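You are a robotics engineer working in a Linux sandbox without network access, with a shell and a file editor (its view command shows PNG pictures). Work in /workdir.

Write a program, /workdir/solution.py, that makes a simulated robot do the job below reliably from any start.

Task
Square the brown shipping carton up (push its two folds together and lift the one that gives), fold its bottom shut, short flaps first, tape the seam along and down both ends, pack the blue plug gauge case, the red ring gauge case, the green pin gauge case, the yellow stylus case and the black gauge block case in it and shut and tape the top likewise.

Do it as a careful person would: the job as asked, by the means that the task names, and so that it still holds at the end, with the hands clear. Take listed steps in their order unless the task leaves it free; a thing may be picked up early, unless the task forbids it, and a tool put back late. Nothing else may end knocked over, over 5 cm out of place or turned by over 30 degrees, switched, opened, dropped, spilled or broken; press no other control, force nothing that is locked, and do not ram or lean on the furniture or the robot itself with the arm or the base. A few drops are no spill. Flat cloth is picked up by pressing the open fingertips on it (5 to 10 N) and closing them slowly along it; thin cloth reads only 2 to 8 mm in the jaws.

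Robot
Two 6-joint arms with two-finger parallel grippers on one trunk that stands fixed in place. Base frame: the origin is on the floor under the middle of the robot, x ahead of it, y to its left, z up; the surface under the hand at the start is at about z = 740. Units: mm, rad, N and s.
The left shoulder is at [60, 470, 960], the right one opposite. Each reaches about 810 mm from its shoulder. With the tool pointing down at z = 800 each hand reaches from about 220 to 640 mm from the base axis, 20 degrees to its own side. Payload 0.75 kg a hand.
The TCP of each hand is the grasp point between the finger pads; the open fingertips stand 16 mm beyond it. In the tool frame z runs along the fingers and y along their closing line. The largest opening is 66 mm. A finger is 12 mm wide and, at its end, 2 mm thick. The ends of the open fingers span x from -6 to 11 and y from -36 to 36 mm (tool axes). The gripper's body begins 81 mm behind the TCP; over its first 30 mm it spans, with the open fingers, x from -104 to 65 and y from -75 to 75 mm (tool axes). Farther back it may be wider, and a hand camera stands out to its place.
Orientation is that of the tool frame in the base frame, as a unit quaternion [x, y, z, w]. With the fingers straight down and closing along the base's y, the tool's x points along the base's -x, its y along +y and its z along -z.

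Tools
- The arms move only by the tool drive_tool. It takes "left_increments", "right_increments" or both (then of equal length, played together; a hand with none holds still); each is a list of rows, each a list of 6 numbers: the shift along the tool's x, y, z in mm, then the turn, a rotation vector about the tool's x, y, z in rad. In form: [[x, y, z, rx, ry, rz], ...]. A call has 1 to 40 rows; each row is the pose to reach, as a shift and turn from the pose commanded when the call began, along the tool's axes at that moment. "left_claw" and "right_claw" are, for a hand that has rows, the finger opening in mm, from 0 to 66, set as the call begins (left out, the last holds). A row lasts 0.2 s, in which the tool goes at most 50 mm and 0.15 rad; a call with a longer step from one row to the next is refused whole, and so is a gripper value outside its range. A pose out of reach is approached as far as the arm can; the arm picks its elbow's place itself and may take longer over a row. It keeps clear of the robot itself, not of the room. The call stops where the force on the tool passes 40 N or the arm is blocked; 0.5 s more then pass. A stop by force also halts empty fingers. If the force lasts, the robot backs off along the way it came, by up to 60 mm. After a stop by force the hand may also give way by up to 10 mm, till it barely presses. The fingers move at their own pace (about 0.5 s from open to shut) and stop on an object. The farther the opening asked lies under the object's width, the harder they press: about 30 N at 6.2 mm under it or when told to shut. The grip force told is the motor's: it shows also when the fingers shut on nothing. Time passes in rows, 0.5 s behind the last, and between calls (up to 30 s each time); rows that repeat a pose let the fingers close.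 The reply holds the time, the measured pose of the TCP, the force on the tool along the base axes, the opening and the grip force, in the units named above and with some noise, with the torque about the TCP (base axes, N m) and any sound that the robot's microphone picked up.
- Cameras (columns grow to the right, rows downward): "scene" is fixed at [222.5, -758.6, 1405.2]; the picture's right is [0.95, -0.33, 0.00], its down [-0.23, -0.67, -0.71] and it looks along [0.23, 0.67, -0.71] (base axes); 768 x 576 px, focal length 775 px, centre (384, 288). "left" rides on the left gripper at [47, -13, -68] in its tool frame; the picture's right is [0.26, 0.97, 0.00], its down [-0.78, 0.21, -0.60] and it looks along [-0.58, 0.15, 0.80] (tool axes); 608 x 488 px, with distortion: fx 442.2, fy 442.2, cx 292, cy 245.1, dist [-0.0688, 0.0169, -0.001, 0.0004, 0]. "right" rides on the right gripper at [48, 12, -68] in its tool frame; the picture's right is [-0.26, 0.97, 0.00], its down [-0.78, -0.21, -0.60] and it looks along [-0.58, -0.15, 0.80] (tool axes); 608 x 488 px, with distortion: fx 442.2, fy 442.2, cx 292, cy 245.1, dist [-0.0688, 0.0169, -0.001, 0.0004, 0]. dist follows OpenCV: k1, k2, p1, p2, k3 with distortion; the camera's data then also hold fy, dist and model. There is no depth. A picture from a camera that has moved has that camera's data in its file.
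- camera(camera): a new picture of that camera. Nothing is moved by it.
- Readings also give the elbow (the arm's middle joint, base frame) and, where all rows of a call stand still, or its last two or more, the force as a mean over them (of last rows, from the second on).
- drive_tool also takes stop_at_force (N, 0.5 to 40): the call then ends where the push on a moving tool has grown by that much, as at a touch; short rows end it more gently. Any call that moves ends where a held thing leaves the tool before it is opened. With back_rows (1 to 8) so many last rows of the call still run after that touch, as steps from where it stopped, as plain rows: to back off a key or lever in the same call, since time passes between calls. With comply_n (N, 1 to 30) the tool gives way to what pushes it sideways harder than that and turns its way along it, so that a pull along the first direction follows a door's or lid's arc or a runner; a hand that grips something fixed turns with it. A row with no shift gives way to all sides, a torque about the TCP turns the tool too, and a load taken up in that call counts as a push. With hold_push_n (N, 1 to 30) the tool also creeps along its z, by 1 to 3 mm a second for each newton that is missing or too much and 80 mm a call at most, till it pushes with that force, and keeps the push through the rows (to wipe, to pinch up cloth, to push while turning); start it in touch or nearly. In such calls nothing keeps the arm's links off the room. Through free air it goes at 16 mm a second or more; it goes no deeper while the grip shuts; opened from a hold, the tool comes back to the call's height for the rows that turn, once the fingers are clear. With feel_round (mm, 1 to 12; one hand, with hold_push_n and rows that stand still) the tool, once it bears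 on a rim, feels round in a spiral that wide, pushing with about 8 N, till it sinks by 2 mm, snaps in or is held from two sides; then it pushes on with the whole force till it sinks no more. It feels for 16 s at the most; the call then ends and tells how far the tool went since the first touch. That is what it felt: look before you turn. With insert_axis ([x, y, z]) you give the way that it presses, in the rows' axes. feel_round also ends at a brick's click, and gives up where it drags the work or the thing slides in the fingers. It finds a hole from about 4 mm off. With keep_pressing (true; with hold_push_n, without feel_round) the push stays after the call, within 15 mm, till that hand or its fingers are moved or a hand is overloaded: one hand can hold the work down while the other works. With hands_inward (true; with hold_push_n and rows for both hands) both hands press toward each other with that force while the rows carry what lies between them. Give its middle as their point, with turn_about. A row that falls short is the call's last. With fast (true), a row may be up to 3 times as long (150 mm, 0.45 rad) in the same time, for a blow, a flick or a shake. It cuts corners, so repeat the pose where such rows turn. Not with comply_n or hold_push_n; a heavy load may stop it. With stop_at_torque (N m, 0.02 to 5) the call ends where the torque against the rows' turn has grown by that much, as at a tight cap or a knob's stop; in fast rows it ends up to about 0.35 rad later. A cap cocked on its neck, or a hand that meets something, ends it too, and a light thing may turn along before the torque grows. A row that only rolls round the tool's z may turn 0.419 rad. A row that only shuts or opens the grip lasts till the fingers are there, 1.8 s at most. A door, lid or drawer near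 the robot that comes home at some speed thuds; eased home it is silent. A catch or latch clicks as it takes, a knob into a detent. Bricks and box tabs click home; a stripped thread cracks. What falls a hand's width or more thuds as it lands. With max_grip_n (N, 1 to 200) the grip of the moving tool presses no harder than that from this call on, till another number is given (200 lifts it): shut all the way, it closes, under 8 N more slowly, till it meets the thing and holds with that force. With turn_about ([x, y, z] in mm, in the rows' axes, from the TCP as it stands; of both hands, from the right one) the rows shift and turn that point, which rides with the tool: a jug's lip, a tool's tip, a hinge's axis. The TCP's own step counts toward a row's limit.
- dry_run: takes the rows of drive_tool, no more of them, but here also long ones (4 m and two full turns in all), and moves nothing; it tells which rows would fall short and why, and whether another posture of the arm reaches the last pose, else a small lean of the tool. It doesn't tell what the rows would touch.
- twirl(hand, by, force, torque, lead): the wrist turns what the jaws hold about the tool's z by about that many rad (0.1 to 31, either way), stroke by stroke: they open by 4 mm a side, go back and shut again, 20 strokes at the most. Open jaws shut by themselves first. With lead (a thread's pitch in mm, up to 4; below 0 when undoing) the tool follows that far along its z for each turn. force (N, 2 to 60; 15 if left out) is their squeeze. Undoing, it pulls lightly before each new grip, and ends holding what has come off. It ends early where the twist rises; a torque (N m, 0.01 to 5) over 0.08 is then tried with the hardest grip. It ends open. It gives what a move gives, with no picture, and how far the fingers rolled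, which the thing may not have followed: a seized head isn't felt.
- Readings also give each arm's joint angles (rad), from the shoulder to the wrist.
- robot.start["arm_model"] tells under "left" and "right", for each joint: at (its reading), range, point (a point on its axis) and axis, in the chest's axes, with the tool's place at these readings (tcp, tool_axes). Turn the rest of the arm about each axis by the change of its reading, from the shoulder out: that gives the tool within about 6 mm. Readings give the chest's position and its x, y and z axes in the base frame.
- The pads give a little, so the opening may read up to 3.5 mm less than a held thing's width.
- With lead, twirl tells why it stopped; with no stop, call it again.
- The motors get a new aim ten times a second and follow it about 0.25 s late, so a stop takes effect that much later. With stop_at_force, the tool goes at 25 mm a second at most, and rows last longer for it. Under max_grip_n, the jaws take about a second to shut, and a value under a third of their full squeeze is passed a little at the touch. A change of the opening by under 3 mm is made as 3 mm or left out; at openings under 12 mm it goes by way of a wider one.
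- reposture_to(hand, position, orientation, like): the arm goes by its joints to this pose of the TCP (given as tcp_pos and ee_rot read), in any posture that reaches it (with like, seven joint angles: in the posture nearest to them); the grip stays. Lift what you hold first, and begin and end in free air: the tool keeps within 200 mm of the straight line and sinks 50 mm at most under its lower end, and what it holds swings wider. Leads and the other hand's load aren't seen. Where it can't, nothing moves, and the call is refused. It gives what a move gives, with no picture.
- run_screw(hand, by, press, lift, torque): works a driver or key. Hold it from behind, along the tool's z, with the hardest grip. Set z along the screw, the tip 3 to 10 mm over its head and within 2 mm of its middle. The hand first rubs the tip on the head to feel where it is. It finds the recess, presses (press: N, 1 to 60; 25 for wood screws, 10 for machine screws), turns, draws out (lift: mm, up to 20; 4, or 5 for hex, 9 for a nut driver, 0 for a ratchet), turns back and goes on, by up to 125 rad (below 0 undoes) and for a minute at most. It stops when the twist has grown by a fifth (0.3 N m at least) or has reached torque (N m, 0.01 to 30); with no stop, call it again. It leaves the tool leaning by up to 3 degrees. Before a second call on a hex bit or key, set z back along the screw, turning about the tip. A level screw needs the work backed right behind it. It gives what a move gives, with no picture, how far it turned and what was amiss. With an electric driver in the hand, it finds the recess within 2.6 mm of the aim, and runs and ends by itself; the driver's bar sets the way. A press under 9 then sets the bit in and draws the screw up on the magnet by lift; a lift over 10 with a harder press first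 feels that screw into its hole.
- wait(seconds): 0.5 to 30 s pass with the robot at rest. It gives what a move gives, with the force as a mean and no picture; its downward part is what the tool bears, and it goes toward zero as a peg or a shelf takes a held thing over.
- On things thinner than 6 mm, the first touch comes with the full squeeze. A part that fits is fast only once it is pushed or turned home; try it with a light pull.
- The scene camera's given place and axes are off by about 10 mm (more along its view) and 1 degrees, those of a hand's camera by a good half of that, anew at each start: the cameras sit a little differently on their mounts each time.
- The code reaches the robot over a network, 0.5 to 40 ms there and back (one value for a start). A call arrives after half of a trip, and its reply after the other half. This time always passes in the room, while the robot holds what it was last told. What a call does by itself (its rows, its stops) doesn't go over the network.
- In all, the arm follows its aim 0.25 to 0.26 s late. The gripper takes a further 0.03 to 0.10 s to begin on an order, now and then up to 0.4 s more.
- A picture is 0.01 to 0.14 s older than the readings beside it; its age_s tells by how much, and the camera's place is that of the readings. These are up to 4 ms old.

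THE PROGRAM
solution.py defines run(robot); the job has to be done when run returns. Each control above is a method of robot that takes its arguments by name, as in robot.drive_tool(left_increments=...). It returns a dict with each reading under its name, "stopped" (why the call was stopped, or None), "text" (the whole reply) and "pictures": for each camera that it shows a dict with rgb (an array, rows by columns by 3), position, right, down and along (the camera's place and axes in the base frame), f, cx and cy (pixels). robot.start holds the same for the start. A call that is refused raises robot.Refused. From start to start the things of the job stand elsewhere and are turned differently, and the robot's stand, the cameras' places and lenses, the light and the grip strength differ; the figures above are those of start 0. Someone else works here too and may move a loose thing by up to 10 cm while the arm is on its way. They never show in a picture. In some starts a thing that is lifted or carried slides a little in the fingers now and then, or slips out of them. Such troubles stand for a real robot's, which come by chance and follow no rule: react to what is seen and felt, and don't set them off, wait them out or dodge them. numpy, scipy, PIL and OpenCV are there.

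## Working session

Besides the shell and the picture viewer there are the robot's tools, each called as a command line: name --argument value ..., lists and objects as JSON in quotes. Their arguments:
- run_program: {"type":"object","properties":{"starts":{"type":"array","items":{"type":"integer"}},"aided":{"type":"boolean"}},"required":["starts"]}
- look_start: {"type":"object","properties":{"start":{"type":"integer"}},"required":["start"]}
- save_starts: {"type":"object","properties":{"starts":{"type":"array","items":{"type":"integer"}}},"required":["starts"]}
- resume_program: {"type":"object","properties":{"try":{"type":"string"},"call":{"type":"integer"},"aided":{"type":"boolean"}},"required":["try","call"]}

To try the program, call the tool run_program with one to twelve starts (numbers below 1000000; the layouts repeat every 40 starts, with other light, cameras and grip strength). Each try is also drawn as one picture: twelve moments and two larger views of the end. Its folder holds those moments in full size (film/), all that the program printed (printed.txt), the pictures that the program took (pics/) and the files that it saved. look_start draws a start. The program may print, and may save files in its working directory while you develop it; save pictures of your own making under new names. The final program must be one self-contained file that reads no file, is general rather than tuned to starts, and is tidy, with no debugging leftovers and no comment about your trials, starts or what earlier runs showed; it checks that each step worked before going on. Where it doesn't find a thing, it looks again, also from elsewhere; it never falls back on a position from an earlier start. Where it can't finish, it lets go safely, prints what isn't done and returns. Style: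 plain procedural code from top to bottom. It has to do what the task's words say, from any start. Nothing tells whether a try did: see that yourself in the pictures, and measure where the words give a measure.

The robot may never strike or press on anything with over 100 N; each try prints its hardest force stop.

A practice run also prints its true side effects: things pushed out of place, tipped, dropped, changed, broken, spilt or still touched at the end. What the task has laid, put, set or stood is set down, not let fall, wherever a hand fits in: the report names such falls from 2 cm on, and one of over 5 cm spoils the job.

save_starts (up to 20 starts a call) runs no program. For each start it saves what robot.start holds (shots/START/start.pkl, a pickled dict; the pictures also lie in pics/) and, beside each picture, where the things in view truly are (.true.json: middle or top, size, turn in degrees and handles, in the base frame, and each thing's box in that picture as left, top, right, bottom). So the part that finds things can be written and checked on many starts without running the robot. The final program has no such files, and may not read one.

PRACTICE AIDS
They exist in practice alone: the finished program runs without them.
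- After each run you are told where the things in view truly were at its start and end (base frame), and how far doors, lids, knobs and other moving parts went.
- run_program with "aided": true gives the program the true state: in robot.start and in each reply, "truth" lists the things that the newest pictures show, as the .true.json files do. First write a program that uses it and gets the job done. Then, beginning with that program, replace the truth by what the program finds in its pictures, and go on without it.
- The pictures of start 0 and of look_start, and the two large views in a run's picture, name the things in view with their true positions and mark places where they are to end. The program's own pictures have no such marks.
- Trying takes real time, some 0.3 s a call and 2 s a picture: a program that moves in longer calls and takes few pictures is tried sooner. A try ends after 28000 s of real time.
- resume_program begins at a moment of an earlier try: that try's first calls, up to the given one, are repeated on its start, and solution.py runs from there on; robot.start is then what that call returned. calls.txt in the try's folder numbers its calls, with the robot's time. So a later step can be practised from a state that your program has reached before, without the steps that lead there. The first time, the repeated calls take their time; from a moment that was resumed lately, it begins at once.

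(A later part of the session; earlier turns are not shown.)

```bash
cd /workdir; sed -n 1,400p dev/job.py
```

```text
from contextlib import suppress
from ways import *

SURVEY = dict(
    left=[[0.35, 0.69, 0.98, 0.8, 1.66, 0.04], [1.1, 0.25, 1.19, -0.12, 2.04, 0.49], [1.44, 0.6, 0.72, -0.91, 1.5, -2.25],
          [1.33, -0.04, 1.96, -1.12, 0.54, -1.79], [1.17, -0.68, 2.44, -0.67, 1.08, -1.02], [0.17, 0.15, 1.26, 0.65, 2.0, 0.51],
          [0.15, 0.2, 1.23, 0.78, 1.63, 1.15], [0.31, 0.08, 1.61, 0.51, 1.16, 2.48], [-0.45, -0.98, 2.71, 1.25, 1.34, 1.1]],
    right=[[0.4, 0.09, 1.61, 0.08, 1.06, -2.13], [0.79, -0.21, 1.59, -0.27, 1.96, -0.93], [1.53, 0.69, 1.09, -1.16, 1.61, -1.51],
           [1.3, -0.43, 2.8, -2.13, 0.66, -0.73], [0.94, -0.94, 2.33, -0.4, 1.19, 2.71], [0.35, -0.01, 1.38, 0.59, 1.97, 0.4],
           [0.71, 0.58, 0.98, 0.09, 1.72, 2.26], [-0.3, -0.32, 1.77, 0.38, 1.8, 0.53], [-0.79, -0.08, 1.55, 0.67, 1.77, 1.46],
           [-1.2, -0.33, 2.62, 0.98, 1.5, 0.4], [-0.82, 0.1, 1.58, 0.51, 1.96, -0.17]])


def park(*hands):
    for hand in hands:
        if length(S[hand]['q'], SURVEY[hand][-1]) > 1:
            travel(hand, fk(hand, SURVEY[hand][-1]))


def approach(ways, opening, **options):
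    """Takes each hand to the first pose of its way, then all of them together along the rest."""
    for hand, way in ways.items():
        travel(hand, way[0], opening)
    move(**{hand: way[1:] for hand, way in ways.items()}, **options)


def viewpoint(hand, subject, target, distance, height, others, rolls=range(0, 360, 40)):
    """A free pose nearby from which a hand's camera sees a thing from about this height (degrees), and not from the side of the others."""
    mind_other(hand)
    place, axes = S[hand]['lens']
    options = []
    for around in range(0, 360, 24):
        for up in (height - 12, height, height + 12):
            back = rot(Z, rad(around)) @ [cos(up), 0, sin(up)]
            alike = sum(max(back @ unit(eye - target) - 0.6, 0) for eye in others)
            hidden = max(25 - distances(target + np.outer(range(50, distance, 12), back), ('table', 'tray', subject)).min(), 0)
            for roll in rolls:
                R = frame(-back, np.cross(back, Z)) @ rot(Z, rad(roll)) @ rot([-1, -0.5, 0], 0.11) @ axes.T
                pose = target + distance * back - R @ place, R
                options.append((length(S[hand]['q'], ik(hand, *pose)) / 60 + abs(up - height) / 4 + 60 * alike + 2 * hidden, pose))
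    pose = choose(options, lambda pose: (margin(hand, *pose), gaps(hand, ik(hand, *pose), 66).min() - 20), 20)
    check(pose, f'the {hand} hand finds no place to look from')
    return pose


def look(hands, subject, target, distance, height, views=()):
    """Adds to these views a new one by each of these hands."""
    eyes = [v['eye'] for v in views]
    for hand in hands:
        p, R = viewpoint(hand, subject, target, distance, height, eyes)
        travel(hand, (p, R), 66, hold=1)
        eyes.append(p + R @ S[hand]['lens'][0])
    return list(views) + [snap(hand) for hand in hands]


def locate(hands=HANDS):
    """Looks where the carton is, what it rests on and how its walls and flaps stand."""
    (rests, known), views = S['guesses'][0], []
    middle = np.r_[known[:2], TABLE + 20 + 60 * np.sin(known[3]) + 50 * (rests == 'flaps')]
    for _ in range(3):
        for _ in range(2 // len(hands)):
            views = look(hands, 'carton', middle, 420, 50 if rests == 'side' else 42, views)
        fits = []
        for shift in [0 * X] + [rot(Z, a) @ X * 75 for a in range(6)]:
            for age, (S['rests on'], guess) in enumerate(S['guesses']):
                shut = guess[4:] > 1.5
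                spread = np.r_[40, 40, 0.25, 0.01 if shut.any() or S['rests on'] == 'bottom' else 0.5 if S['rests on'] == 'side' else 0.05,
                               np.where(shut, 0.003, 0.1)]
                fits += [(*fit(views, 'brown', carton_shape, guess + np.r_[shift, np.zeros(5)], spread, reach)[::-1], S['rests on'], age)
                         for reach in (6, 25)]
            agrees, x, S['rests on'], _ = max(fits, key=lambda f: f[0] + 0.08 * (f[3] == 0 and f[2] == rests != 'side'))
            dbg_carton(x, agrees)
            if agrees > 0.78 - 0.03 * len(views):
                S['guesses'] = []
                note_carton(on_seam(views, x) if x[4] > 1.5 and S['rests on'] != 'side' else x)
                return S['carton']
    S['rests on'] = rests
    raise Trouble('the carton is not to be seen')


def round_carton(last):
    """Places at which to look for a lost thing, from its last place on, each with the hand that looks there."""
    carton = S['carton']
    spots = [S['tray'][:2], *(carton[:2] + [[0, 0], [0, 150], [0, -150], [115, 0], [-115, 0], [0, -330]] @ sides(carton)[:, :2])]
    return [(spot, ['left' if spot[1] > carton[1] + 60 else 'right']) for spot in [last] + sorted(spots, key=lambda spot: np.linalg.norm(spot - last))]


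def locate_gun():
    """Looks where the gun lies, and fetches it if it is not ready to hand. If someone has moved it, its new place is its own."""
    for _ in range(5):
        views, centre, x = [], S['gun place'][:2] - 50 * sides(S['gun place'])[0][:2], None
        while x is None and len(views) < 2 and 'lost' not in S:
            views = look(['right'], 'gun', np.r_[centre, TABLE + 40], 330 + 90 * len(views), 70, views)
            x = find(views, 'gun', gun_shape, TABLE + 50, centre - 220, centre + 220, range(-45, 46, 5))
            dbg('gun', x if x is None else np.r_[x[:2] - (rot(Z, x[2]) @ [35, 9, 0])[:2], np.degrees(x[2])], np.array(S['dbg']) * 100, truly('red tape'))
        if x is not None:
            if S['gun seen'] and np.linalg.norm(x - S['gun place']) > 35:
                S['gun home'] = x
            S['gun seen'] = True
            note_gun(x)
            dbg('gun room', min(room(gun_lifting(x, [0, 60]), 54, ('table', 'gun', 'clutter'))))
            if min(room(gun_lifting(x, [0, 60]), 54, ('table', 'gun', 'clutter'))) > -15:
                return x
        fetch_gun(*seek_gun())
    raise Trouble('the tape gun does not come to lie ready')


def seek_gun():
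    """Origin and axes of the gun, wherever it has fallen."""
    for spot, hands in round_carton(S.pop('lost', S['things']['gun'][0][0][:2] if 'gun' in S['things'] else S['gun place'][:2])):
        points = grid(spot - 350, spot + 350, 4, TABLE + 45)
        red = points[overview(look(hands, 'gun', np.r_[spot, TABLE + 45], 460, 72), 'gun', points) > 0.5]
        if len(red) < 25:
            continue
        nearest = red[np.linalg.norm(red[:, :2] - spot, axis=1).argmin()]
        target, views = red[np.linalg.norm(red - nearest, axis=1) < 200].mean(axis=0), []
        for _ in range(6):
            views = look(hands, 'gun', target, 380, 55, views)
            origin, axes, agrees = find_fallen_gun(views, target)
            dbg_gun(origin, axes, agrees)
            if agrees > 0.4:
                target = origin + axes @ [-50, -15, 0]
                wrap_gun(origin, axes)
            if agrees > 0.55 and len(views) > 3:
                return origin, axes
    raise Trouble('the tape gun is not to be seen')


def survey():
    """look over the table"""
    S['things'].update(table=[(np.array([500, 0, TABLE]), np.eye(3), np.array([900, 1500, 100]))],
                       leaflet=[(np.array([608, -170, 884]), rot(Y, rad(37)), np.array([5, 600, 180]))])
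    for hand in HANDS:
        restart(hand)
    park(*HANDS)
    views = []
    for hand in HANDS:
        for q in SURVEY[hand]:
            travel(hand, fk(hand, q + np.random.default_rng(len(views) + S['tries']).uniform(-0.08, 0.08, 6) * bool(S['tries'])), 66, hold=1)
            views.append(snap(hand))
        learn_camera(hand, views)
    calibrate(views)
    for hand in HANDS:
        restart(hand)
    points = grid((60, -600), (600, 300), 3, TABLE)
    S['edge'] = np.percentile(points[np.argmax(overview(views, 'white', points) > 0.6, axis=0), 0, 0], 25)
    S['rests on'] = 'side'
    flat = find(views, 'brown', flat_shape, TABLE + 8, (0, -700), (800, 300), range(-60, 61, 5))
    dbg('edge', S['edge'], 'flat', flat, np.array(S['dbg']) * 100)
    check(flat is not None, 'the flat carton is not to be seen')
    gun = find(views, 'gun', gun_shape, TABLE + 50, (0, -900), (800, flat[1]), range(-180, 180, 6))
    dbg('gun', gun, np.array(S['dbg']) * 100)
    check(gun is not None, 'the tape gun is not to be seen')
    points = grid((S['edge'], flat[1]), (800, 500), 3, TABLE + 12)
    tray = search(overview(views, 'grey', points), points, tray_shape, rad(range(-90, 90, 3)))[0]
    note_tray(fit(views, 'grey', tray_shape, tray, np.array([15, 15, 0.2]))[0])
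    S.update({'gun home': gun, 'gun seen': True, 'gun': (26, 248, 0), 'guesses': [], 'cases': {}, 'lies': {c: lyings(c)[0] for c in CASES}})
    for colour, (tint, size) in S['lies'].items():
        x = find(views, tint, case_shape(tint, size), TABLE + 4 + size[2], tray - 260, tray + 260)
        dbg(colour, x, np.array(S['dbg']) * 100, truly(colour))
        check(x is not None, f'the {colour} case is not to be seen')
        note_case(colour, x)
    note_room(min(S['edge'] + 360, flat[0] - 80 * np.sin(flat[2]) + 165), gun[1] - 150)
    note_carton(np.r_[flat, rad(2), np.zeros(4)])
    note_gun(gun)


def grip_gun(back):
    """Takes the lying gun by its handle, so many mm behind the roll."""
    x = locate_gun()
    above, near, grip = gun_lifting(x, [60, 25, 0], back)['right']
    travel('right', above, 66, hold=1)
    seen, agrees = fit([snap('right')], 'gun', gun_shape, x, np.array([15, 15, 0.15]), slack=6)
    dbg('again', seen - x, agrees)
    check(agrees > 0.5 and np.linalg.norm(seen - x) < 8, 'the tape gun has been moved')
    S['gun seen'] = False
    move(right=[near, grip], speed=10, right_claw=54)
    settle('right')
    move(right=[grip], right_claw=0, hold=4)
    check(17 < width('right') < 28, 'the handle is not between the fingers')
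    return x


def release_gun(x):
    carry('right')
    p, R = goal('right')
    move(right=[(p, R)], right_claw=50, hold=3)
    move(right=[(p - 50 * R[:, 2], R), (p - 50 * R[:, 2] + 40 * Z, R)])
    note_gun(x)


def draw_gun(to):
    """Draws the lying gun to another place by its handle."""
    for _ in range(3):
        grip_gun(90)
        move(**gun_lifting(to, [1], 90), speed=8, turn=0.04, hold=1)
        release_gun(to)
        off = locate_gun() - to
        if np.linalg.norm(off[:2]) < 12 and abs(off[2]) < 0.15:
            return
    raise Trouble('the tape gun does not slide')


def gun_rest():
    """A place beside the gun's own, clear of the work, and the lean with which the hand can lay the gun down there."""
    places = [(abs(x[0] - S['gun home'][0]) / 10 + (30 - follow) / 6, (x, follow))
              for x in S['gun home'] - 45 * Y + np.outer(range(-75, 76, 15), X) for follow in (30, 24, 18, 12)]
    place = choose(places, lambda place: room(gun_laying(*place), 22, ('carton', 'table', 'gun', 'clutter')), 10, 3 * S['tries'])
    check(place, 'there is no room to lay the tape gun down')
    dbg('lay', place[0][:2] - S['gun home'][:2], place[1], min(room(gun_laying(*place), 22, ('carton', 'table', 'gun', 'clutter'))))
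    return place


def gun_aside():
    """draw the tape gun aside"""
    draw_gun(gun_rest()[0])


def gun_back():
    """put the tape gun back"""
    def rooms(x):
        yield from room(gun_lifting(x, [0, 90], 90), 50, ('table', 'gun', 'clutter'))
        yield distances(gun_shape(x)[-1][::4], ('table', 'gun', 'stand', 'clutter')).min() - 25

    x = locate_gun()
    to = choose([(np.hypot(dx, dy) / 6, S['gun home'] + [dx, dy, 0]) for dx in (-15, 0, 15) for dy in range(0, -41, -10)], rooms, 8, 4 * S['tries'])
    check(to is not None, 'there is no room for the tape gun in its place')
    if np.linalg.norm((x - to)[:2]) > 12 or abs(x[2] - to[2]) > 0.15:
        draw_gun(to)


def stroke(hand, x, to, spots):
    """Of these spots on the flat carton, and of the leans of a hand, the way that leaves most room for sliding it; or None."""
    pairs = [[np.r_[y[:2], TABLE + 9] + spot @ sides(y) for y in (x, to)] for spot in spots]
    inward = (SHOULDER[hand] - pairs[0][0]) * [1, 1, 0]
    options = [(tilt / 3 + abs(turn) / 90 + 2 * i, sliding(*pair, lean(inward, tilt, rot(Z, rad(turn)) @ inward))) for i, pair in enumerate(pairs)
               for tilt in (0, 7, 14, 22, 30, 38) for turn in (-90, 90, 0, -45, 45, -135, 135) if tilt < 15 or abs(turn) == 90]
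    return choose(options, lambda way: room({hand: way}, 0))


def slide(**ways):
    """Presses the shut fingertips down on the flat carton and draws it along."""
    check(all(ways.values()), 'there is no room for sliding')
    approach({hand: way[:2] for hand, way in ways.items()}, 0, speed=15)
    for part, speed in ((slice(2, 3), 5), (slice(3, 4), 8), (slice(4, 6), 15)):
        move(**{hand: way[part] for hand, way in ways.items()}, speed=speed, hold=1)


def lay_out():
    """Slides the flat carton to where both hands have room at its folds. Returns its figures and the lean of the left hand."""
    for slack in range(0, 16, 3):
        x = locate()
        options = [(np.hypot(dx, dy) / 40 + 6 * bool(dx or dy or turn) + back / 8 + turn / 4, (x + np.r_[dx, dy, rad(turn), np.zeros(5)], back))
                   for dx in range(-150, 61, 15) for dy in range(-80, 61, 10) for turn in (0, 12, 24) for back in (0, 8, 16)]
        plan = choose(options, lambda option: flat_rooms(x, *option), 10, slack)
        if x[3] > 0.5:
            return x, plan[1] if plan else 0
        if not plan:
            continue
        to = plan[0]
        dbg('plan', ints(to[:2] - x[:2]), np.degrees(to[2] - x[2]), plan[1], round(min(flat_rooms(x, *plan))))
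        if np.all(to == x):
            return plan
        left = to[2] != x[2] and stroke('left', x, to, [(-100, 165), (-50, 170), (0, 175)])
        if left:
            slide(left=left, right=stroke('right', x, to, [(40, -120)]))
        else:
            to = to if to[2] == x[2] else np.r_[min(to[0], x[0] - 30), x[1:]]
            slide(right=stroke('right', x, to, [(0, 0)]))
        note_carton(to)
    raise Trouble('the carton does not come to lie where there is room to square it')


def square():
    """square the carton up"""
    x, back = lay_out()
    first, u = max(np.degrees(x[3]), 2), sides(x)[1]
    if first > 76:
        return
    above, down = (squaring(x, back, [first], 10, up) for up in (45, 0))
    for hand, opening in zip(HANDS, (0, 66)):
        travel(hand, above[hand][0], opening)
    move(**down, speed=10, hold=1)
    for angle in (25, 55, 90):
        note_carton(np.r_[x[:2] + 80 * (cos(first) - cos(angle)) * u[:2], x[2], rad(angle), x[4:]])
    move(**squaring(x, back, [first]), speed=4, hold=2)
    stages = [first] + [angle for angle in (22, 45, 65, 76) if angle >= first]
    for a, b in zip(stages, stages[1:]):
        move(**squaring(x, back, np.linspace(a, b, 6)), speed=7)
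        check(np.linalg.norm(miss('right')) < 20, 'the folds do not give')
    p, R = goal('left')
    move(left=[(p + 12 * u + 3 * Z, R), (p + 25 * u + 50 * Z, R), (p + 110 * u + 200 * Z, R)], speed=12, left_claw=14)
    move(right=squaring(x, back, range(78, 139, 6))['right'], speed=10)
    call('wait', seconds=25)
    move(right=squaring(x, back, range(135, 74, -10), off=0.1)['right'], speed=12)
    p, R = goal('right')
    move(right=[(p - 20 * u + 60 * Z, R)])
    check(abs(np.degrees(locate()[3]) - 90) < 9, 'the carton is not square')


def best_place(rooms, *arguments):
    """The place and turn for the carton, near the middle between the arms, that leaves most room."""
    options = [(np.hypot(dx, dy) / 30 + abs(turn) / 4, np.array([385 + dx, dy - 165, rad(turn)]))
               for dx in range(-45, 76, 15) for dy in range(-90, 91, 15) for turn in (-8, 0, 8)]
    place = choose(options, lambda x: rooms(x, *arguments), 12, 3 * S['tries'])
    check(place is not None, 'there is no room for the carton')
    dbg('place', np.r_[place[:2], np.degrees(place[2])], min(rooms(place, *arguments)))
    return place


def stand_up():
    """stand the carton up"""
    if S['rests on'] == 'flaps':
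        return
    x, to = S['carton'], best_place(closing_rooms, HEIGHTS['flaps'])
    approach(dict(right=tipping(x, to, [0], 80)['right'] + tipping(x, to, [0])['right']), 60, speed=15)
    move(right=[goal('right')], right_claw=0, hold=4)
    note_carton(np.r_[to, np.pi / 2, np.zeros(4)], 'flaps')
    move(**tipping(x, to, range(5, 91, 5)), speed=10, turn=0.07)
    move(right=[goal('right')], right_claw=30, hold=3)
    move(**tipping(x, to, [90], 80))
    locate()
    check(S['rests on'] == 'flaps', 'the carton does not stand')


def miss(hand):
    """How far a hand's tip is from where it is meant to be."""
    (p, R), (g, G) = pose(hand), goal(hand)
    return p - g + (R - G) @ S[hand]['tip']


def fold_short():
    x, height = S['carton'], HEIGHTS[S['rests on']]
    approach(short_folding(x, height, [-5, 0], off=22), 66)
    note_carton(np.r_[x[:3], rad(88), x[4], np.pi / 2, x[6], np.pi / 2])
    move(**short_folding(x, height, [*range(0, 150, 12), 154]), speed=10)
    check(all(np.linalg.norm(miss(hand)) < 18 for hand in HANDS), 'a short flap does not go down')
    call('wait', seconds=25)
    move(**short_folding(x, height, [130, 110, 85, 60]), speed=12)
    move(**short_folding(x, height, [15], radius=115))
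    check(min(locate()[[5, 7]]) > 1.5, 'the short flaps do not stay down')


def fold_long():
    x, height = S['carton'], HEIGHTS[S['rests on']]
    first = min(np.degrees(x[[4, 6]].min()), 0)
    approach(long_folding(x, height, [first - 5, first], off=22), 0)
    for near, far in ((0, 50), (50, 0), (54, 54)):
        note_carton(np.r_[x[:4], rad([near, 90, far, 90])])
    move(**long_folding(x, height, np.linspace(first, 91, 12), press=6), speed=10, hold=1)
    check(all(miss(hand)[2] < 12 for hand in HANDS), 'a long flap does not go down')
    call('wait', seconds=20)
    move(**long_folding(x, height, [80, 60, 40]), speed=10)
    move(**long_folding(x, height, [20], radius=110, off=20))
    check(min(locate()[[4, 6]]) > rad(38), 'the long flaps do not stay down')


def fold():
    """fold the flaps in"""
    if max(locate()[4:]) < 1:
        bring_back()
    if max(S['carton'][[4, 6]]) < rad(38):
        fold_short()
    fold_long()


def carry_gun(swing, length, side):
    S['gun'], axes = (swing, length, side), held_axes(swing, 0)
    carry('right', PIVOT + axes @ [length, -33, side], (4, PIVOT + axes @ [112, 12, 0]),
          [[*(PIVOT + axes @ [along, left, 0]), r] for along, left, r in ((60, 0, 25), (147, 26, 62), (225, -20, 45))], lay_gun)


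def beside(turn=0, slant=5):
    """The pose in which the gun waits to the right of the carton."""
    x = S['carton']
    return gun_pose(np.r_[x[:2], TABLE + 170] - 270 * sides(x)[1], rot(Z, rad(turn)) @ -Y, slant, 0)


def measure_gun():
    """Looks with the left hand at how the gun hangs in the right."""
    p, R, _ = beside(70)
    middle = p + R @ PIVOT - 110 * Z
    for height in (20, 38, 10):
        shunned = [middle + rot(Z, rad(a)) @ X for a in (10, 125, 135, 210, 290)]
        travel('left', viewpoint('left', 'gun', middle, 380, height, shunned, range(140, 221, 20)), 66)
        p, R = goal('left')
        views, back = [], p + R @ S['left']['lens'][0] - middle
        for turn in np.clip(np.degrees(np.arctan2(back[1], back[0])), 55, 76) + [-38, 38]:
            move(right=[beside(turn)], speed=15, turn=0.07, hold=2)
            view, (p, R) = snap('left'), pose('right')
            views.append(dict(view, eye=(view['eye'] - p) @ R, axes=R.T @ view['axes']))
        x, agrees = max((fit(views, 'scarlet', held_shape, np.array([swing, 248, -2, 0, 0.]), np.array([10, 10, 2, 5, 4])) for swing in (10, 26, 42)),
                        key=lambda f: f[1])
        dbg('held', x, agrees, back, true_gun())
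        if agrees > 0.55:
            return x[:3]
    raise Trouble('the tape gun is not to be seen in the hand')


def take_gun():
```

```bash
cd /workdir; sed -n 400,830p dev/job.py
```

```text
def take_gun():
    x = grip_gun(132)
    S['things'].pop('gun', None)
    carry('right', load=(2, PIVOT), undo=lay_gun)
    move(**gun_lifting(x, [30, 60, 120, 180, 290]), speed=8)


def hang_gun(tilt):
    """Tilts the hand till the gun hangs at the right angle to it."""
    for _ in range(4):
        carry_gun(tilt, 248, 0)
        move(right=[beside()], speed=15, turn=0.05, hold=2)
        carry_gun(26, 248, 0)
        carry_gun(*measure_gun())
        swing = S['gun'][0]
        if 21 < swing < 32:
            return
        tilt = max(tilt, 50) + 26 - swing if swing < 26 else min(tilt, swing - 30) - 4
    raise Trouble('the tape gun does not hang right')


def listen(way, speed):
    S['heard'] = ''
    move(**way, speed=speed, turn=0.05)
    return S['heard']


def strip(whole):
    """Lays a strip of tape from the left end, or from the middle, along the seam and down the right end."""
    x, height = locate(hands=['left']), HEIGHTS[S['rests on']]
    approach(holding(x, height, whole, [30, 12, 0] if whole else [70, 40, 0]), 0 if whole else 66, speed=8, hold=2)
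    check(miss('left')[2] < 10, 'the flaps do not shut')
    start, seam, end, cut, away = taping(x, height, whole)
    note_carton(np.r_[x[:4], rad([90] * 4)])
    move(right=away['right'][-1:] + start['right'], speed=15, turn=0.05)
    on_top, on_end, at_cut = listen(seam, 6), listen(end, 5), listen(cut, 15)
    move(right=away['right'] + [beside()], speed=15, turn=0.05)
    move(**holding(x, height, whole, [50]), speed=10)
    dbg('heard', on_top, '|', on_end, '|', at_cut)
    check(on_top.count('rip') > (8 if whole else 2) and 'rip' in on_end and 'snap' not in on_top, 'the tape does not stick all along')
    check('snap' in on_end + at_cut, 'the tape is not cut')


def lay_gun(on_edge=False):
    travel('right', beside(), speed=15, turn=0.05)
    x, follow = gun_rest()
    way = gun_laying(x, follow)['right']
    move(right=way[:2], speed=15, turn=0.05)
    carry('right', load=(2, PIVOT), undo=lambda: release_gun(x))
    move(right=way[2:-2] + gun_toppling(x) if on_edge else way[2:], speed=10, turn=0.06)
    release_gun(x)


def best_fetch(origin, axes):
    """Of the ways to take the gun by its handle, across its narrow sides or across its broad ones, one that leaves room; or None."""
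    def rooms(grip):
        way = gun_fetching(origin, axes, *grip)
        yield from room(dict(right=way), 48, ('gun',))
        yield 100 * (0.9 - np.abs(np.diff([ik('right', *pose[:2]) for pose in way], axis=0)).max())

    return choose([(side / 15 + abs(skew) / 4 + (back - 132) / 10 + 4 * (1 + (rot(line, rad(swing)) @ axes[:, 0])[2]), (side + skew, swing, back))
                   for side in (0, 90) for skew in (0, -12, 12, -24, 24) for line in [rot(axes[:, 0], rad(side + skew)) @ axes[:, 1]]
                   for swing in range(-105, 106, 15) for back in (132, 155) if abs(line[2]) < 0.9], rooms, 12)


def fetch_gun(origin, axes):
    """Takes up the gun, however it lies, and lays it down ready; or draws it to where there is more room."""
    S['gun seen'], grip = False, best_fetch(origin, axes)
    dbg('fetch', grip)
    park('left')
    if not grip:
        x = np.r_[(origin - axes @ [35, 9, 0])[:2], np.arctan2(axes[1, 0], axes[0, 0])]
        top = origin + Z * (53 * np.hypot(*axes[2, :2]) + 29 * abs(axes[2, 2]))
        shift = nudge('gun', x, (150, 55), top, lambda shift: 10 if best_fetch(origin + shift, axes) else shift @ unit(S['gun home'] - x) / 40)
        wrap_gun(origin + shift, axes)
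        S['lost'] = (origin + shift)[:2]
        return
    way, length = gun_fetching(origin, axes, *grip), grip[2] + 116
    approach(dict(right=way[:2]), 48, speed=10)
    settle('right')
    move(right=[goal('right')], right_claw=0, hold=4)
    check(17 < width('right') < 38, 'the handle is not between the fingers')
    S['things'].pop('gun')
    carry_gun(np.degrees(np.arcsin(np.clip(axes[:, 0] @ way[-1][1][:, 0], -0.6, 0.6))), length, 0)
    move(right=way[2:], speed=8, turn=0.06)
    travel('right', beside(), speed=15, turn=0.05)
    for tilt in (-20, 63):
        carry_gun(tilt, length, 0)
        move(right=[beside()], speed=15, turn=0.05, hold=2)
    carry_gun(25, length, 0)
    lay_gun(on_edge=width('right') > 26)


def tape_up():
    """tape the seam"""
    if not S['tries'] or not S['taped']:
        S['taped'] = False
        take_gun()
        hang_gun(59)
        if min(S['carton'][[4, 6]]) < 1.5 or S['tries'] > 2:
            strip(False)
            hang_gun(26)
        strip(True)
        S['taped'] = True
        lay_gun()
    locate_gun()
    x = locate()
    u = sides(x)[1]
    for hand, o in zip(HANDS, (u, -u)):
        shunned = [dict(eye=top_of(x) + 400 * rot(Z, a) @ o + 250 * Z) for a in (1.4, 2.4, -2.4, -1.4)]
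        tint = tape_tint(look([hand], 'carton', top_of(x) + 60 * o, 330, 42, shunned)[-1], x, o)
        dbg('tint', 100 * tint)
        S['taped'] = tint > 0.05
        check(S['taped'], f'there is no tape down the {hand} end')


def quarter_turn(second):
    """Gives the carton the first or the second quarter turn; it rolls about a point 39.4 mm from its middle toward the open flaps."""
    x, to = S['carton'], best_place(upright_rooms if second else lying_rooms)
    x = x + np.r_[39.4 * second * sides(x)[0], np.zeros(5)]
    approach(rolling(x, to, second, [0, 0], off=14), 40)
    move(**rolling(x, to, second, [0], off=2), speed=6)
    move(**rolling(x, to, second, [0], squeeze=8), speed=6, hold=2)
    if second:
        note_carton(np.r_[to, x[3], np.zeros(4)], 'bottom')
    else:
        note_carton(np.r_[to - 39.4 * sides(to)[0], x[3:]], 'side')
    move(**rolling(x, to, second, range(0, 91, 15), 10, 8), speed=15)
    move(**rolling(x, to, second, [90], -1, 8), speed=6)
    move(**rolling(x, to, second, [90], off=14), speed=8)
    move(**rolling(x, to, second, [90], 70, off=20))
    locate()


def turn_over():
    """turn the carton over"""
    if S['rests on'] == 'flaps':
        quarter_turn(False)
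    if S['rests on'] == 'side':
        quarter_turn(True)
    check(S['rests on'] == 'bottom', 'the carton does not stand on its bottom')


def spread():
    """bend the long top flaps outward"""
    x = S['carton']
    approach({hand: spreading(x, [0], 18, 50)[hand] + spreading(x, [0], 18)[hand] for hand in HANDS}, 0, speed=15)
    move(**spreading(x, [0, 12, 24, 36]), speed=6, hold=8)
    move(**spreading(x, [5]), speed=10)
    move(**spreading(x, [0], 10, 70), left_claw=14, right_claw=14)
    note_carton(np.r_[x[:4], rad([-14, 0, -14, 0])])
    locate()


def drag(to):
    """Draws the open carton to another place by its right flap."""
    x = S['carton']
    approach(dict(right=dragging(x, [80, 0])), 45, speed=15)
    move(right=[goal('right')], right_claw=0, hold=4)
    move(right=dragging(to, [0]), speed=8, turn=0.04, hold=1)
    move(right=[goal('right')], right_claw=30, hold=3)
    move(right=dragging(to, [80]))
    note_carton(np.r_[to[:3], x[3:]])
    locate()


def make_room():
    """draw the carton aside"""
    x = S['carton']

    def rooms(to):
        yield from standing_rooms(to, 84)
        for colour in CASES:
            yield from room(packing(to, colour, 1 - 2 * (colour == 'green'), [0, 200]), 40)
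        wrap_carton(to)
        yield 20 if best_grip('right', 'blue', S['cases']['blue']) else min(handover_rooms('blue', handover('blue')))

    to = choose([(2 * bool(dx or dy) + np.hypot(2 * dx, dy) / 50, x + np.r_[dx, dy, np.zeros(6)]) for dx in (0, 30, 60, -30) for dy in range(0, -181, -30)],
                rooms, 8, 3 * S['tries'])
    wrap_carton(x)
    check(to is not None, 'there is no room for packing')
    dbg('aside', (to - x)[:2])
    if np.any(to != x):
        drag(to)


def bring_back():
    """Draws the open carton to where both hands have room to shut it."""
    height = HEIGHTS[S['rests on']]
    to = best_place(closing_rooms, height)
    for _ in range(3):
        if np.linalg.norm((S['carton'][:3] - to) * [1, 1, 150]) < 20 and min(closing_rooms(S['carton'], height)) > min(8, *closing_rooms(to, height)) - 8:
            return
        drag(to)


def spot_case(colour, tint, view):
    """Where a picture seems to show a case, or None; and whether that is inside the carton."""
    points, carton = grid((S['edge'], S['gun place'][1]), (750, 600), 2.5, TABLE + 25), S['carton']
    free = distances(points.reshape(-1, 3), ('table', 'tray', 'carton', colour)).min(axis=1).reshape(points.shape[:2]) > 10
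    for size in (size for other, size in lyings(colour) if other == tint):
        x, score = search(overview([view], tint, points) * free, points, case_shape(tint, size), rad(range(-90, 90, 15)))
        inside = np.all(np.abs(sides(carton)[:, :2] @ (x[:2] - carton[:2])) < [80, 115])
        dbg('spot', tint, x, score, inside, truly(colour))
        if score > 0.3 + 0.25 * inside * (tint == 'black'):
            return x, inside
    return None, False


def measure_case(hands, colour, guess):
    """Looks from nearby whether a case is at about this place, and notes how it lies."""
    target = np.r_[guess[:2], TABLE + 20]
    views = look(hands, colour, target, 280, 60, look(hands, colour, target, 280, 60))
    fits = [(*fit(views, lies[0], case_shape(*lies, floor(guess)), guess + [0, 0, turn], np.array([20, 20, 0.4]), slack=4), lies)
            for lies in lyings(colour) for turn in rad([0, 45, 90, 135])]
    agrees, x, lies = max(((agrees + 0.1 * (lies == lyings(colour)[0]), x, lies) for x, agrees, lies in fits), key=lambda f: f[0])
    dbg('case', x * [1, 1, 57.3], agrees, lies, truly(colour))
    if agrees > 0.68:
        S['lies'][colour] = lies
        note_case(colour, x)
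    return agrees > 0.68


def locate_case(colour):
    """Looks for a case where it was last, then all round the carton, and makes out how it lies. Tells whether it is outside the carton."""
    spots, wide = round_carton(S.pop('lost', S['cases'][colour][:2])), {}
    for tint in dict(lyings(colour)):
        for i, (spot, hands) in enumerate(spots):
            wide[i] = wide.get(i) or look(hands, colour, np.r_[spot, TABLE + 30], 380, 75)
            guess, inside = spot_case(colour, tint, *wide[i])
            if inside:
                S['things'].pop(colour, None)
                return False
            if guess is not None and measure_case(hands, colour, guess):
                return True
    raise Trouble(f'the {colour} case is not to be seen')


def grip_rooms(hand, colour, x, turn, pitch):
    return room({hand: gripping(colour, x, turn, pitch, [0, 50])}, 66, ('table', colour))


def best_grip(hand, colour, x):
    """The turn and lean in which a hand has most room at a case, or None."""
    long, wide, _ = size_of(colour)
    turns = (0, 180, 90, 270) if long == wide or hand == 'left' and long < 55 else (0, 180)
    pitches = range(-40, 41, 10) if hand == 'left' else range(-20, 21, 10)
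    return choose([(abs(pitch) / 5 + abs(skew) / 3 + turn % 180 / 45, (turn + skew, pitch)) for turn in turns for pitch in pitches
                   for skew in (0, -10, 10, -20, 20)], lambda grip: grip_rooms(hand, colour, x, *grip), 10)


def handover_rooms(colour, plan):
    if not plan:
        yield -1
        return
    grip, x, pitch = plan
    foot = outline(x, *size_of(colour)[:2] / 2)
    yield foot[:, 0].min() - S['edge'] - 5
    yield distances(foot, ('table', colour)).min()
    yield from grip_rooms('left', colour, x, 90 * round(grip[0] / 90), pitch)
    yield max(min(10, *grip_rooms('right', colour, x, turn, pitch)) - pitch / 8 for turn in (0, 180) for pitch in (0, 20))


def handover(colour):
    """How the left hand takes a case, and where and in which lean it sets it down for the right one; or None."""
    grip, wall = best_grip('left', colour, S['cases'][colour]), S['carton'][1] + 119
    return grip and choose([(np.hypot(x - 330, y - 100) / 60 + abs(more) / 8, (grip, np.array([x, wall + y, rad(yaw)]), grip[1] + more))
                            for x in range(260, 441, 20) for y in range(70, 171, 20) for yaw in range(0, 360, 30) for more in (0, -15, 15)],
                           lambda plan: handover_rooms(colour, plan), 8)


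def take_case(hand, colour, grip):
    x, (tint, size) = S['cases'][colour], S['lies'][colour]
    park(HANDS[hand == 'left'])
    travel(hand, gripping(colour, x, *grip, [50])[0], 66, hold=1)
    seen, agrees = fit([snap(hand)], tint, case_shape(tint, size, floor(x)), x, np.array([15, 15, 0.25]), slack=7)
    dbg('again', colour, (seen - x) * [1, 1, 57], agrees, truly(colour))
    check(agrees > 0.55 and np.linalg.norm(seen - x) < 12, f'the {colour} case has been moved')
    move(**{hand: gripping(colour, seen, *grip, [25, 0])}, speed=8)
    settle(hand)
    move(**{hand: [goal(hand)], hand + '_claw': 0}, hold=4)
    check(-7 < width(hand) - size[1 - round(grip[0] / 90) % 2] < 12, f'the {colour} case is not between the fingers')
    S['things'].pop(colour, None)
    carry(hand, load=(1.5, PIVOT), held=[[size[0] * a, 0, grip_height(colour) - 3, 30] for a in (-0.25, 0.25)],
          undo=lambda: put_case(hand, gripping(colour, seen, *grip, [70, 60, 12, 0]), 66))
    move(**{hand: gripping(colour, seen, *grip, [70])}, speed=12)


def put_case(hand, way, opening):
    held = width(hand)
    travel(hand, way[0], speed=30, turn=0.12)
    move(**{hand: way[1:-1]}, speed=14)
    move(**{hand: way[-1:]}, speed=5, hold=1)
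    check(width(hand) > held - 8, 'the case has slipped out of the fingers')
    check(miss(hand)[2] < 18, 'the case does not go down')
    carry(hand)
    move(**{hand: [goal(hand)], hand + '_claw': opening}, hold=4)
    move(**{hand: way[-2:0:-1]}, speed=16, hold=1)


def relay(colour, grip, x, pitch):
    """Has the left hand set a case down where the right one can take it."""
    dbg('relay', colour, grip, x * [1, 1, 57.3], pitch, min(handover_rooms(colour, (grip, x, pitch))))
    take_case('left', colour, grip)
    put_case('left', gripping(colour, x, 90 * round(grip[0] / 90), pitch, [70, 60, 12, -2]), 66)
    note_case(colour, x)


def nudge(name, x, half, top, worth):
    """Draws a thing by its top to where a hand has room to take it, and returns the shift; worth rates a shift."""
    def way(hand, shift):
        options = [(tilt / 8, sliding(top, top + shift, lean(toward, tilt, rot(Z, rad(turn)) @ toward))) for tilt in (0, 15, 30, 42, 52)
                   for toward in (shift, (SHOULDER[hand] - top) * [1, 1, 0]) for turn in (-90, 90, 0, 180)]
        return choose(options, lambda way: room({hand: way[1:4]}, 0, ('table', name)), 8)

    def rooms(option):
        hand, shift = option
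        foot = outline(x + shift, *half)
        yield max(foot[:, 0].min() - S['edge'] - 10, shift[0] / 4)
        yield distances(foot, ('table', 'tray', 'stand', name)).min() / 5
        yield from sliding_rooms(x, x + shift, *half, ('table', name))
        yield 10 if way(hand, shift) else -1
        yield worth(shift)

    plan = choose([(far / 30, (hand, rot(Z, a) @ X * far)) for hand in HANDS for far in (25, 50, 80, 120) for a in rad(range(0, 360, 30))], rooms, 10)
    check(plan, 'no hand has room to draw it aside')
    dbg('nudge', *plan)
    park(HANDS[plan[0] == 'left'])
    slide(**{plan[0]: way(*plan)})
    return plan[1]


def nudge_case(colour):
    x, size = S['cases'][colour], size_of(colour)
    note_case(colour, x + nudge(colour, x, size[:2] / 2, np.r_[x[:2], floor(x) + size[2] + 2],
                                lambda shift: 10 if any(best_grip(hand, colour, x + shift) for hand in HANDS) else -1))
    check(locate_case(colour), f'the {colour} case is not where it was drawn to')


def pack(colour):
    """pack the {} case"""
    if S['tries'] and not locate_case(colour):
        return
    for _ in range(4):
        grip = best_grip('right', colour, S['cases'][colour])
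        if grip:
            break
        plan = handover(colour)
        if plan:
            relay(colour, *plan)
        else:
            nudge_case(colour)
    check(grip, f'the right hand has no room at the {colour} case')
    way = choose([(-facing * berth(colour)[1], packing(S['carton'], colour, facing, [200, 70, 20, 0])) for facing in (1, -1)],
                 lambda way: room(way, 40, ('carton', 'table')), 20)
    check(way, 'the right hand has no room over the carton')
    take_case('right', colour, grip)
    put_case('right', way['right'], min(width('right') + 19, 66))
    view = snap('right')
    move(right=way['right'][:1], speed=16)
    share = overview([view], 'plain' if colour == 'black' else colour, packed_top(S['carton'], colour)).mean()
    dbg('packed', colour, share)
    check(share > 0.4, f'the {colour} case is not in the carton')


def finish():
    """take the hands clear"""
    park(*HANDS)


def draw_back(hand):
    """Takes a hand away from what it touches; fingers that carry nothing are opened a little first."""
    restart(hand)
    if S[hand]['undo'] and width(hand) < 15:
        S['lost'] = pose(hand)[0][:2]
    if not S[hand]['undo'] or width(hand) < 15:
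        carry(hand)
        move(**{hand: [goal(hand)], hand + '_claw': min(max(width(hand), 0) + 12, 66)}, hold=2)
    mind_other(hand)
    (p, R), first = goal(hand), np.minimum(gaps(hand, S[hand]['q'], width(hand)), 10)
    way = choose([(-(back + up) / 10, [(p - back * R[:, 2], R), (p - back * R[:, 2] + up * Z, R)]) for back in (0, 25, 50) for up in (0, 40, 80, 150)],
                 lambda way: [min(margin(hand, *pose) + 3, (gaps(hand, ik(hand, *pose), width(hand)) - first).min() + 10) for pose in way], 5)
    move(**{hand: way or [(p, R)]}, speed=12)


def set_down(hand):
    if S[hand]['undo']:
        S[hand]['undo']()


def recover():
    """After a step went wrong: frees the hands, sets down what they hold, and looks how the carton is."""
    for action in (draw_back, set_down, park):
        for hand in HANDS[::-1]:
            with suppress(Exception):
                action(hand)
    if 'carton' in S:
        with suppress(Exception):
            locate()


def attempt(step, *arguments):
    for S['tries'] in range(5):
        try:
            if len(S.get('guesses', [])) > 1:
                locate()
            step(*arguments)
            return True
        except Exception as trouble:
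            print(f'Trouble while trying to {step.__doc__.format(*arguments)}: {trouble}')
            recover()
    return False


STEPS = [(survey,), (gun_aside,), (square,), (stand_up,), (fold,), (tape_up,), (turn_over,), (spread,), (make_room,),
         *[(pack, colour) for colour in CASES], (fold,), (tape_up,), (gun_back,), (finish,)]


def run(robot):
    begin(robot)
    for done, step in enumerate(STEPS):
        if not attempt(*step):
            print('Not done: ' + '; '.join(step.__doc__.format(*arguments) for step, *arguments in STEPS[done:]))
            return
    print('The carton is packed and taped.')
```

```bash
cd /workdir; cat dev/hx.py; cat tmp/ed.py; cat tmp/vw.py; cat tmp/v9.py; cat tmp/mock.py
```

```text
"""development harness: logs, truth comparison, checkpoints"""
import sys,pickle,time,traceback,inspect
sys.path.insert(0,'/workdir/dev')
import mo,see,ways,job
from job import *
from lib import carton_truth
np.set_printoptions(precision=1,suppress=True,linewidth=250)
T={}; N=[0]; OUT=[None]; VIEWS=[]
def log(*a): print(*a,file=OUT[0],flush=True)
def ints(v): return '['+' '.join('%d'%round(float(a)) for a in v)+']'
def take(o):
    for t in o.get('truth',[]): T[t['name'].replace('brown shipping ','')]=dict(t,n=N[0])
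def true_carton():
    C,R,th=carton_truth(S['now']['truth']); return C+80*(R[:,0]*np.cos(th)+R[:,2]*np.sin(th)),R,th
def angles():
    out=[]
    for k,t in sorted(T.items()):
        if t['n']==N[0] and 'now' in t and abs(t['now'])>3 and 'back wall' not in k and not('right wall' in k and T.get('carton left wall',{}).get('n')==N[0]): out.append(''.join(w[0] for w in k.split()[1:]).upper()+f"={t['now']:.0f}")
    try:
        M,R,th=true_carton(); u=-R[:,0]; out.append(f"M{ints(M)} y{np.degrees(np.arctan2(-u[0],u[1])):.0f} t{np.degrees(np.arcsin(u[2])):.0f},{np.degrees(np.arctan2(-R[2,1],R[2,2])):.0f}")
    except Exception: pass
    return ' '.join(out)
def truly(name):
    t=[t for k,t in T.items() if k.startswith(name) and ('gun' if 'tape' in name else 'case') in k]
    return f"{ints(t[0]['centre'])} y{t[0].get('yaw',0):.0f}"+('' if t[0]['n']==N[0] else ' old') if t else '?'
def where():
    return '<'.join([f.function for f in inspect.stack(0) if f.filename.endswith('job.py') and f.function not in('attempt','run','<lambda>','<listcomp>')][:2])
def state(hs):
    s=''
    for h in hs:
        (p,R),(g,G)=pose(h),goal(h); t=S[h]['tip']
        s+=f" {h[0]}{ints(p+R@t)} e{ints(p+R@t-g-G@t)} F{ints(S['now'][h+'_ft_force'])} w{width(h):.0f}"
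    return s
class Proxy:
    def __init__(s,r): s.r=r; s.start=r.start; s.Refused=r.Refused
    def __getattr__(s,name):
        def f(**k):
            o=getattr(s.r,name)(**k); N[0]+=1; take(o); S['now'].update(o)
            fs=[f.function for f in inspect.stack(0)]
            if name=='drive_tool' and ('travel' not in fs or o['stopped']) or name=='wait':
                log(f"#{N[0]} {where()}"+state([h for h in HANDS if h+'_increments' in k or name=='wait']),str(o['stopped'] or '')[:70],str(o.get('heard','')),'|',angles(),EXTRA[0]())
            for key in o:
                if 'out of reach' in key: log('  >>',N[0],key,o[key])
            return o
        return f
EXTRA=[lambda:'']
def plain(): return {k:dict(v,undo=None) if k in HANDS else v for k,v in S.items() if k not in('robot','now')}
_snap=see.snap
def snap(hand):
    v=_snap(hand); pickle.dump(dict(v,n=N[0],where=where(),truth=S['now'].get('truth'),width=width(hand),rests=S.get('rests on'),carton=S.get('carton')),open(f'view_{N[0]:04d}.pkl','wb')); return v
job.snap=snap
_attempt=job.attempt
def attempt(step,*a):
    pickle.dump(plain(),open(f'at_{N[0]}_{INDEX[0]}.pkl','wb')); log(f'=== step {INDEX[0]} {step.__name__} call {N[0]} t={S["now"]["time_s"]:.0f} real {time.time()-T0:.0f}')
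    def inner(*a):
        try: return step(*a)
        except Exception as e:
            log('  !!',where(),repr(e)[:200],[f'{f.name}:{f.lineno}' for f in traceback.extract_tb(e.__traceback__)[1:]]); raise
    inner.__name__=step.__name__; inner.__doc__=step.__doc__
    try: return _attempt(inner,*a)
    finally: INDEX[0]+=1
job.attempt=attempt; INDEX=[0]; T0=time.time()
def dbg(*a): log('   .',N[0],*[ints(v) if isinstance(v,np.ndarray) else round(v,2) if isinstance(v,float) else v for v in a])
def dbg_carton(x,q): log(f"   . {N[0]} locate {S['rests on']} {ints(x[:2])} {ints(np.degrees(x[2:]))} q{q:.2f} | {angles()}")
def true_gun():
    t=T.get('red tape gun')
    if not t or t['n']!=N[0]: return 'gun unseen'
    p,R=pose('right'); c,h=np.array(t['centre']),np.array(t['handles'][0])
    d=c-h; y=R[:,1]-(R[:,1]@d)*d/(d@d); d=unit(d); y=unit(y); ang=np.arctan2(17,89)
    a=d*np.cos(ang)-y*np.sin(ang); gy=d*np.sin(ang)+y*np.cos(ang)
    r=c+141*a-52*gy; al=R.T@a
    out=f"roller{ints(r)} sw{np.degrees(np.arctan2(al[0],al[2])):.0f} rock{np.degrees(np.arcsin(-al[1])):.0f}"
    try:
        M,C,_=true_carton(); u=-C[:,0]; out+=f" rel{ints([-(r-M)@u,(r-M)@np.cross(u,Z),r[2]-M[2]-52.3])}"
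    except Exception: pass
    return out
EXTRA[0]=lambda: true_gun() if S['right']['load'][0]>1.9 else ''
def gun_truth():
    t=T.get('red tape gun')
    return f"c{ints(t['centre'])} h{ints(t['handles'][0])} yaw{t['yaw']:.0f} tilt{t.get('tilt',0):.0f}"+('' if t['n']==N[0] else ' old') if t else '?'
def dbg_gun(o,A,q): log(f"   . {N[0]} fallen q{q:.2f}",'' if o is None else f"c{ints(o+A@[-35,-9,0])} h{ints(o+A@[-124,-26,0])} z{ints(100*A[:,2])}",'|',gun_truth())
job.dbg_gun=dbg_gun
see.dbg=dbg; job.true_gun=true_gun; job.dbg=dbg; job.dbg_carton=dbg_carton; job.truly=truly; job.ints=ints
def go(robot,last=99,resume=None,then=None):
    import glob
    OUT[0]=open('trace.txt','w'); robot=Proxy(robot); begin(robot); take(robot.start)
    try:
        if resume:
            f=glob.glob(f'/workdir/runs/{resume[0]}/at_{resume[1]}_*.pkl')[0]; S.update(pickle.load(open(f,'rb')))
            N[0]=resume[1]; INDEX[0]=int(f[:-4].split('_')[-1]); take(robot.start)
        for step in job.STEPS[INDEX[0]:last+1]:
            if not attempt(*step): log('GAVE UP'); return
        pickle.dump(plain(),open(f'at_{N[0]}_{INDEX[0]}.pkl','wb')); log(f'=== end call {N[0]} t={S["now"]["time_s"]:.0f} real {time.time()-T0:.0f}')
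        if then: then()
    except Exception as e:
        log('FAILED',traceback.format_exc())
    finally:
        pickle.dump(plain(),open('last.pkl','wb'))
def with_drops(robot,count,span=170,seed=None):
    """practice only: lets the gun go at random moments"""
    rng=np.random.default_rng(seed or int(robot.start['left_tcp_pos'][0]*10)); st=dict(left=count,at=None); drive=robot.drive_tool
    class R:
        start=robot.start; Refused=robot.Refused
        def __getattr__(s,n): return getattr(robot,n)
        def drive_tool(s,**k):
            fs=[f.function for f in inspect.stack(0)]
            if 'take_gun' in fs and 'locate_gun' not in fs and S['right']['load'][0]>1.9 and st['at'] is None and st['left']: st['at']=S['now']['time_s']+rng.uniform(2,span*(1 if min(S['carton'][[4,6]])<1.5 else 0.55))
            if st['at'] and 'fetch_gun' not in fs and 'recover' not in fs and S['right']['load'][0]>1.9 and 'right_increments' in k and 'right_claw' not in k:
                n=int((st['at']-S['now']['time_s'])/0.2)
                if n<len(k['right_increments']):
                    st.update(at=None,left=st['left']-1); n=max(n,1)
                    drive(**{a:(v[:n] if 'increments' in a else v) for a,v in k.items()}); N[0]+=1
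                    drive(right_increments=[[0]*6]*6,right_claw=30); N[0]+=1
                    return dict(drive(right_increments=[[0]*6]*4,right_claw=0),stopped='DROPPED on purpose')
            return drive(**k)
    return R()
def sub(f,a,b,n=1):
    f='/workdir/dev/%s.py'%f if '/' not in f else f
    s=open(f).read(); assert s.count(a)>=1,(f,a); open(f,'w').write(s.replace(a,b) if n==0 else s.replace(a,b,n))
def between(f,a,b,new):
    f='/workdir/dev/%s.py'%f if '/' not in f else f
    s=open(f).read(); i=s.index(a); j=s.index(b,i+1) if b else len(s); open(f,'w').write(s[:i]+new+s[j:])
import sys,pickle,glob; sys.path.insert(0,'/workdir/dev')
from job import *
np.set_printoptions(precision=2,suppress=True,linewidth=200)
def load(run):
    d=glob.glob(f'/workdir/runs/{run}')[0]; s=pickle.load(open(d+'/last.pkl','rb')); V=[pickle.load(open(f,'rb')) for f in sorted(glob.glob(d+'/view_*.pkl'))]; S.clear(); S.update(s); S['now']=dict(left_gripper_width=66,right_gripper_width=66); return V
def overlay(v,colour,faces,scale=1):
    im=v['rgb'].copy(); m,k=patch(v,colour); im[k==0]=im[k==0]//2+np.uint8([0,0,70])
    im[cv2.morphologyEx(m,cv2.MORPH_GRADIENT,np.ones((2,2)))>0]=(0,255,0)
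    for f in np.int32(np.round(project(v,rims(faces)))): cv2.polylines(im,[f],True,(255,0,255),1)
    return im[...,::-1]
def sheet(ims,cols,name='a.png'):
    ims=list(ims)
    while len(ims)%cols: ims.append(np.zeros_like(ims[0]))
    cv2.imwrite(name,np.vstack([np.hstack(ims[i:i+cols]) for i in range(0,len(ims),cols)]))
from vw import *
import time
def show(v,o,A):
    im=v['rgb'].copy()
    for pts,c in zip(gun_points(),((0,255,255),(0,0,255))):
        for p in np.int32(project(v,o+pts@A.T)): cv2.circle(im,tuple(p),2,c,-1)
    return im[...,::-1]
ims=[]
for r,lo in(('070_start57',183),('070_start61',191),('070_start118',0),('068_start333',0)):
    V=load(r); V=[v for v in V if v['n']>lo and 'gun' in v['where'] and v['hand']=='right']
    for k in range(0,min(len(V)-2,9),3):
        W=V[k:k+3]; t=[t for v in W for t in v['truth'] if 'gun' in t['name']][0]; t0=time.time()
        o,A,q=find_fallen_gun(W,np.array([330.,-380]))
        print(r,[v['n'] for v in W],round(q,2),o is not None and (o+A@[-35,-9,0]-t['centre'],o+A@[-124,-26,0]-t['handles'][0],A[:,2]),round(time.time()-t0,1))
        if k==0 and lo and o is not None: ims+=[show(v,o,A) for v in W]
sheet(ims,3)
"""kinematic dry run of the whole job over the saved layouts"""
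from world import *
import mo,job,see,inspect,time,traceback
from job import *
LOG=[]
def stack(): return [f.function for f in inspect.stack(0)]
class Mock:
    start={}
    class Refused(Exception): pass
    def __init__(s): s.t=0
    def rep(s):
        o={}
        for h in HANDS:
            p,R=goal(h); o[h+'_tcp_pos']=p; o[h+'_ee_rot']=Rotation.from_matrix(R).as_quat(); o[h+'_joint angles']=[0]*7
        return dict(o,stopped=None,heard='snap' if any(f.function=='listen' and f.frame.f_locals['speed']==15 for f in inspect.stack(0)) else 'rip '*9,time_s=s.t)
    def drive_tool(s,**k):
        o=s.rep(); s.t+=0.5+0.2*max(len(k.get(h+'_increments',[])) for h in HANDS)
        for h in HANDS:
            if h+'_claw' in k:
                w=k[h+'_claw']
                if w==0:
                    fs=stack()
                    if 'travel' not in fs: w=22 if 'grip_gun' in fs else (30 if [f.frame.f_locals for f in inspect.stack(0) if f.function=='fetch_gun'][0]['grip'][0]>45 else 22) if 'fetch_gun' in fs and 'slide' not in fs else 45 if 'take_case' in fs else 3
                    if w==45 and 'take_case' in fs: L=[f.frame.f_locals for f in inspect.stack(0) if f.function=='take_case'][0]; w=L['size'][1-round(L['grip'][0]/90)%2]
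                o[h+'_gripper_width']=w
        return o
    def wait(s,seconds): s.t+=seconds; return s.rep()
    def reposture_to(s,**k): return s.rep()
def run(s,seed=0,verbose=False,noise=1):
    x=world(s,seed); rb=S['robot']=Mock(); rng=np.random.default_rng(seed+s); LOG.clear()
    S.update({'gun home':S['gun place'].copy(),'dbg':(0,0),'guesses':[],'gun seen':True}); note_carton(x)
    for h,sg in zip(HANDS,(1,-1)):
        S[h].update(q=np.array(SURVEY[h][-1]),slip=np.zeros(6),trim=np.zeros(6),push=np.zeros(3),offset=rng.normal(size=6)*0.012*noise,
           lens=(np.array([47.4,-12.5*sg,-67.7]),np.array([[.256*sg,-.776,-.577],[.967,.205*sg,.153*sg],[0,-.597,.803]])))
        S[h]['sent']=command(h,S[h]['q'],np.zeros(3))
    mo.joints=lambda h:S[h]['q']
    S['now'].update(rb.rep())
    def snap(h): p,R=pose(h); return dict(eye=p+R@S[h]['lens'][0],axes=R@S[h]['lens'][1],hand=h)
    job.snap=snap
    job.overview=lambda *a:np.ones(2)
    def fit(views,colour,shape,guess,spread,*a,**k):
        if shape is held_shape: return np.array([26+rng.uniform(-4,5)*noise,253,0,0,0]),1.
        if shape is carton_shape:
            fs=stack(); d=0 if 'lay_out' in fs else noise*np.r_[rng.normal(size=2)*3,rng.normal()*0.03,np.zeros(5)]
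            return guess+d,1.-0.3*(not np.allclose(guess,S['guesses'][0][1]))
        return guess,1.
    job.fit=fit; job.on_seam=lambda v,x:x; job.tape_tint=lambda v,x,o:1.
    job.find=lambda views,colour,shape,*a: S['gun place'] if shape is gun_shape else S['cases'][colour]
    f=lambda v: '['+' '.join('%d'%round(a) for a in v)+']' if isinstance(v,(np.ndarray,tuple)) else '%.0f'%v if isinstance(v,float) else str(v)
    job.dbg=lambda *a: LOG.append(' '.join(map(f,a))) if a and a[0] in('plan','aside','nudge','held','gun room','fetch') else None
    job.dbg_carton=job.dbg_gun=lambda *a:None; job.truly=lambda *a:''; job.true_gun=lambda:''; job.ints=f
    t0=time.time(); res='ok'
    for i,(step,*a) in enumerate(job.STEPS[1:],1):
        t1=rb.t
        try: step(*a)
        except Trouble as e:
            res=f'FAIL {i} {step.__name__}{a} {e} '+str([f'{f.name}:{f.lineno}' for f in traceback.extract_tb(e.__traceback__)[1:] if f.filename.endswith('job.py') and f.name!='check']); break
        if verbose: print(i,step.__name__,round(rb.t-t1),round(time.time()-t0))
    return f'{s} {res} T{rb.t:.0f} cpu{time.time()-t0:.0f}'
if __name__=='__main__':
    for s in sys.argv[1:]:
        print(run(int(s),verbose=len(sys.argv)==2),'|','; '.join(LOG),flush=True)
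```

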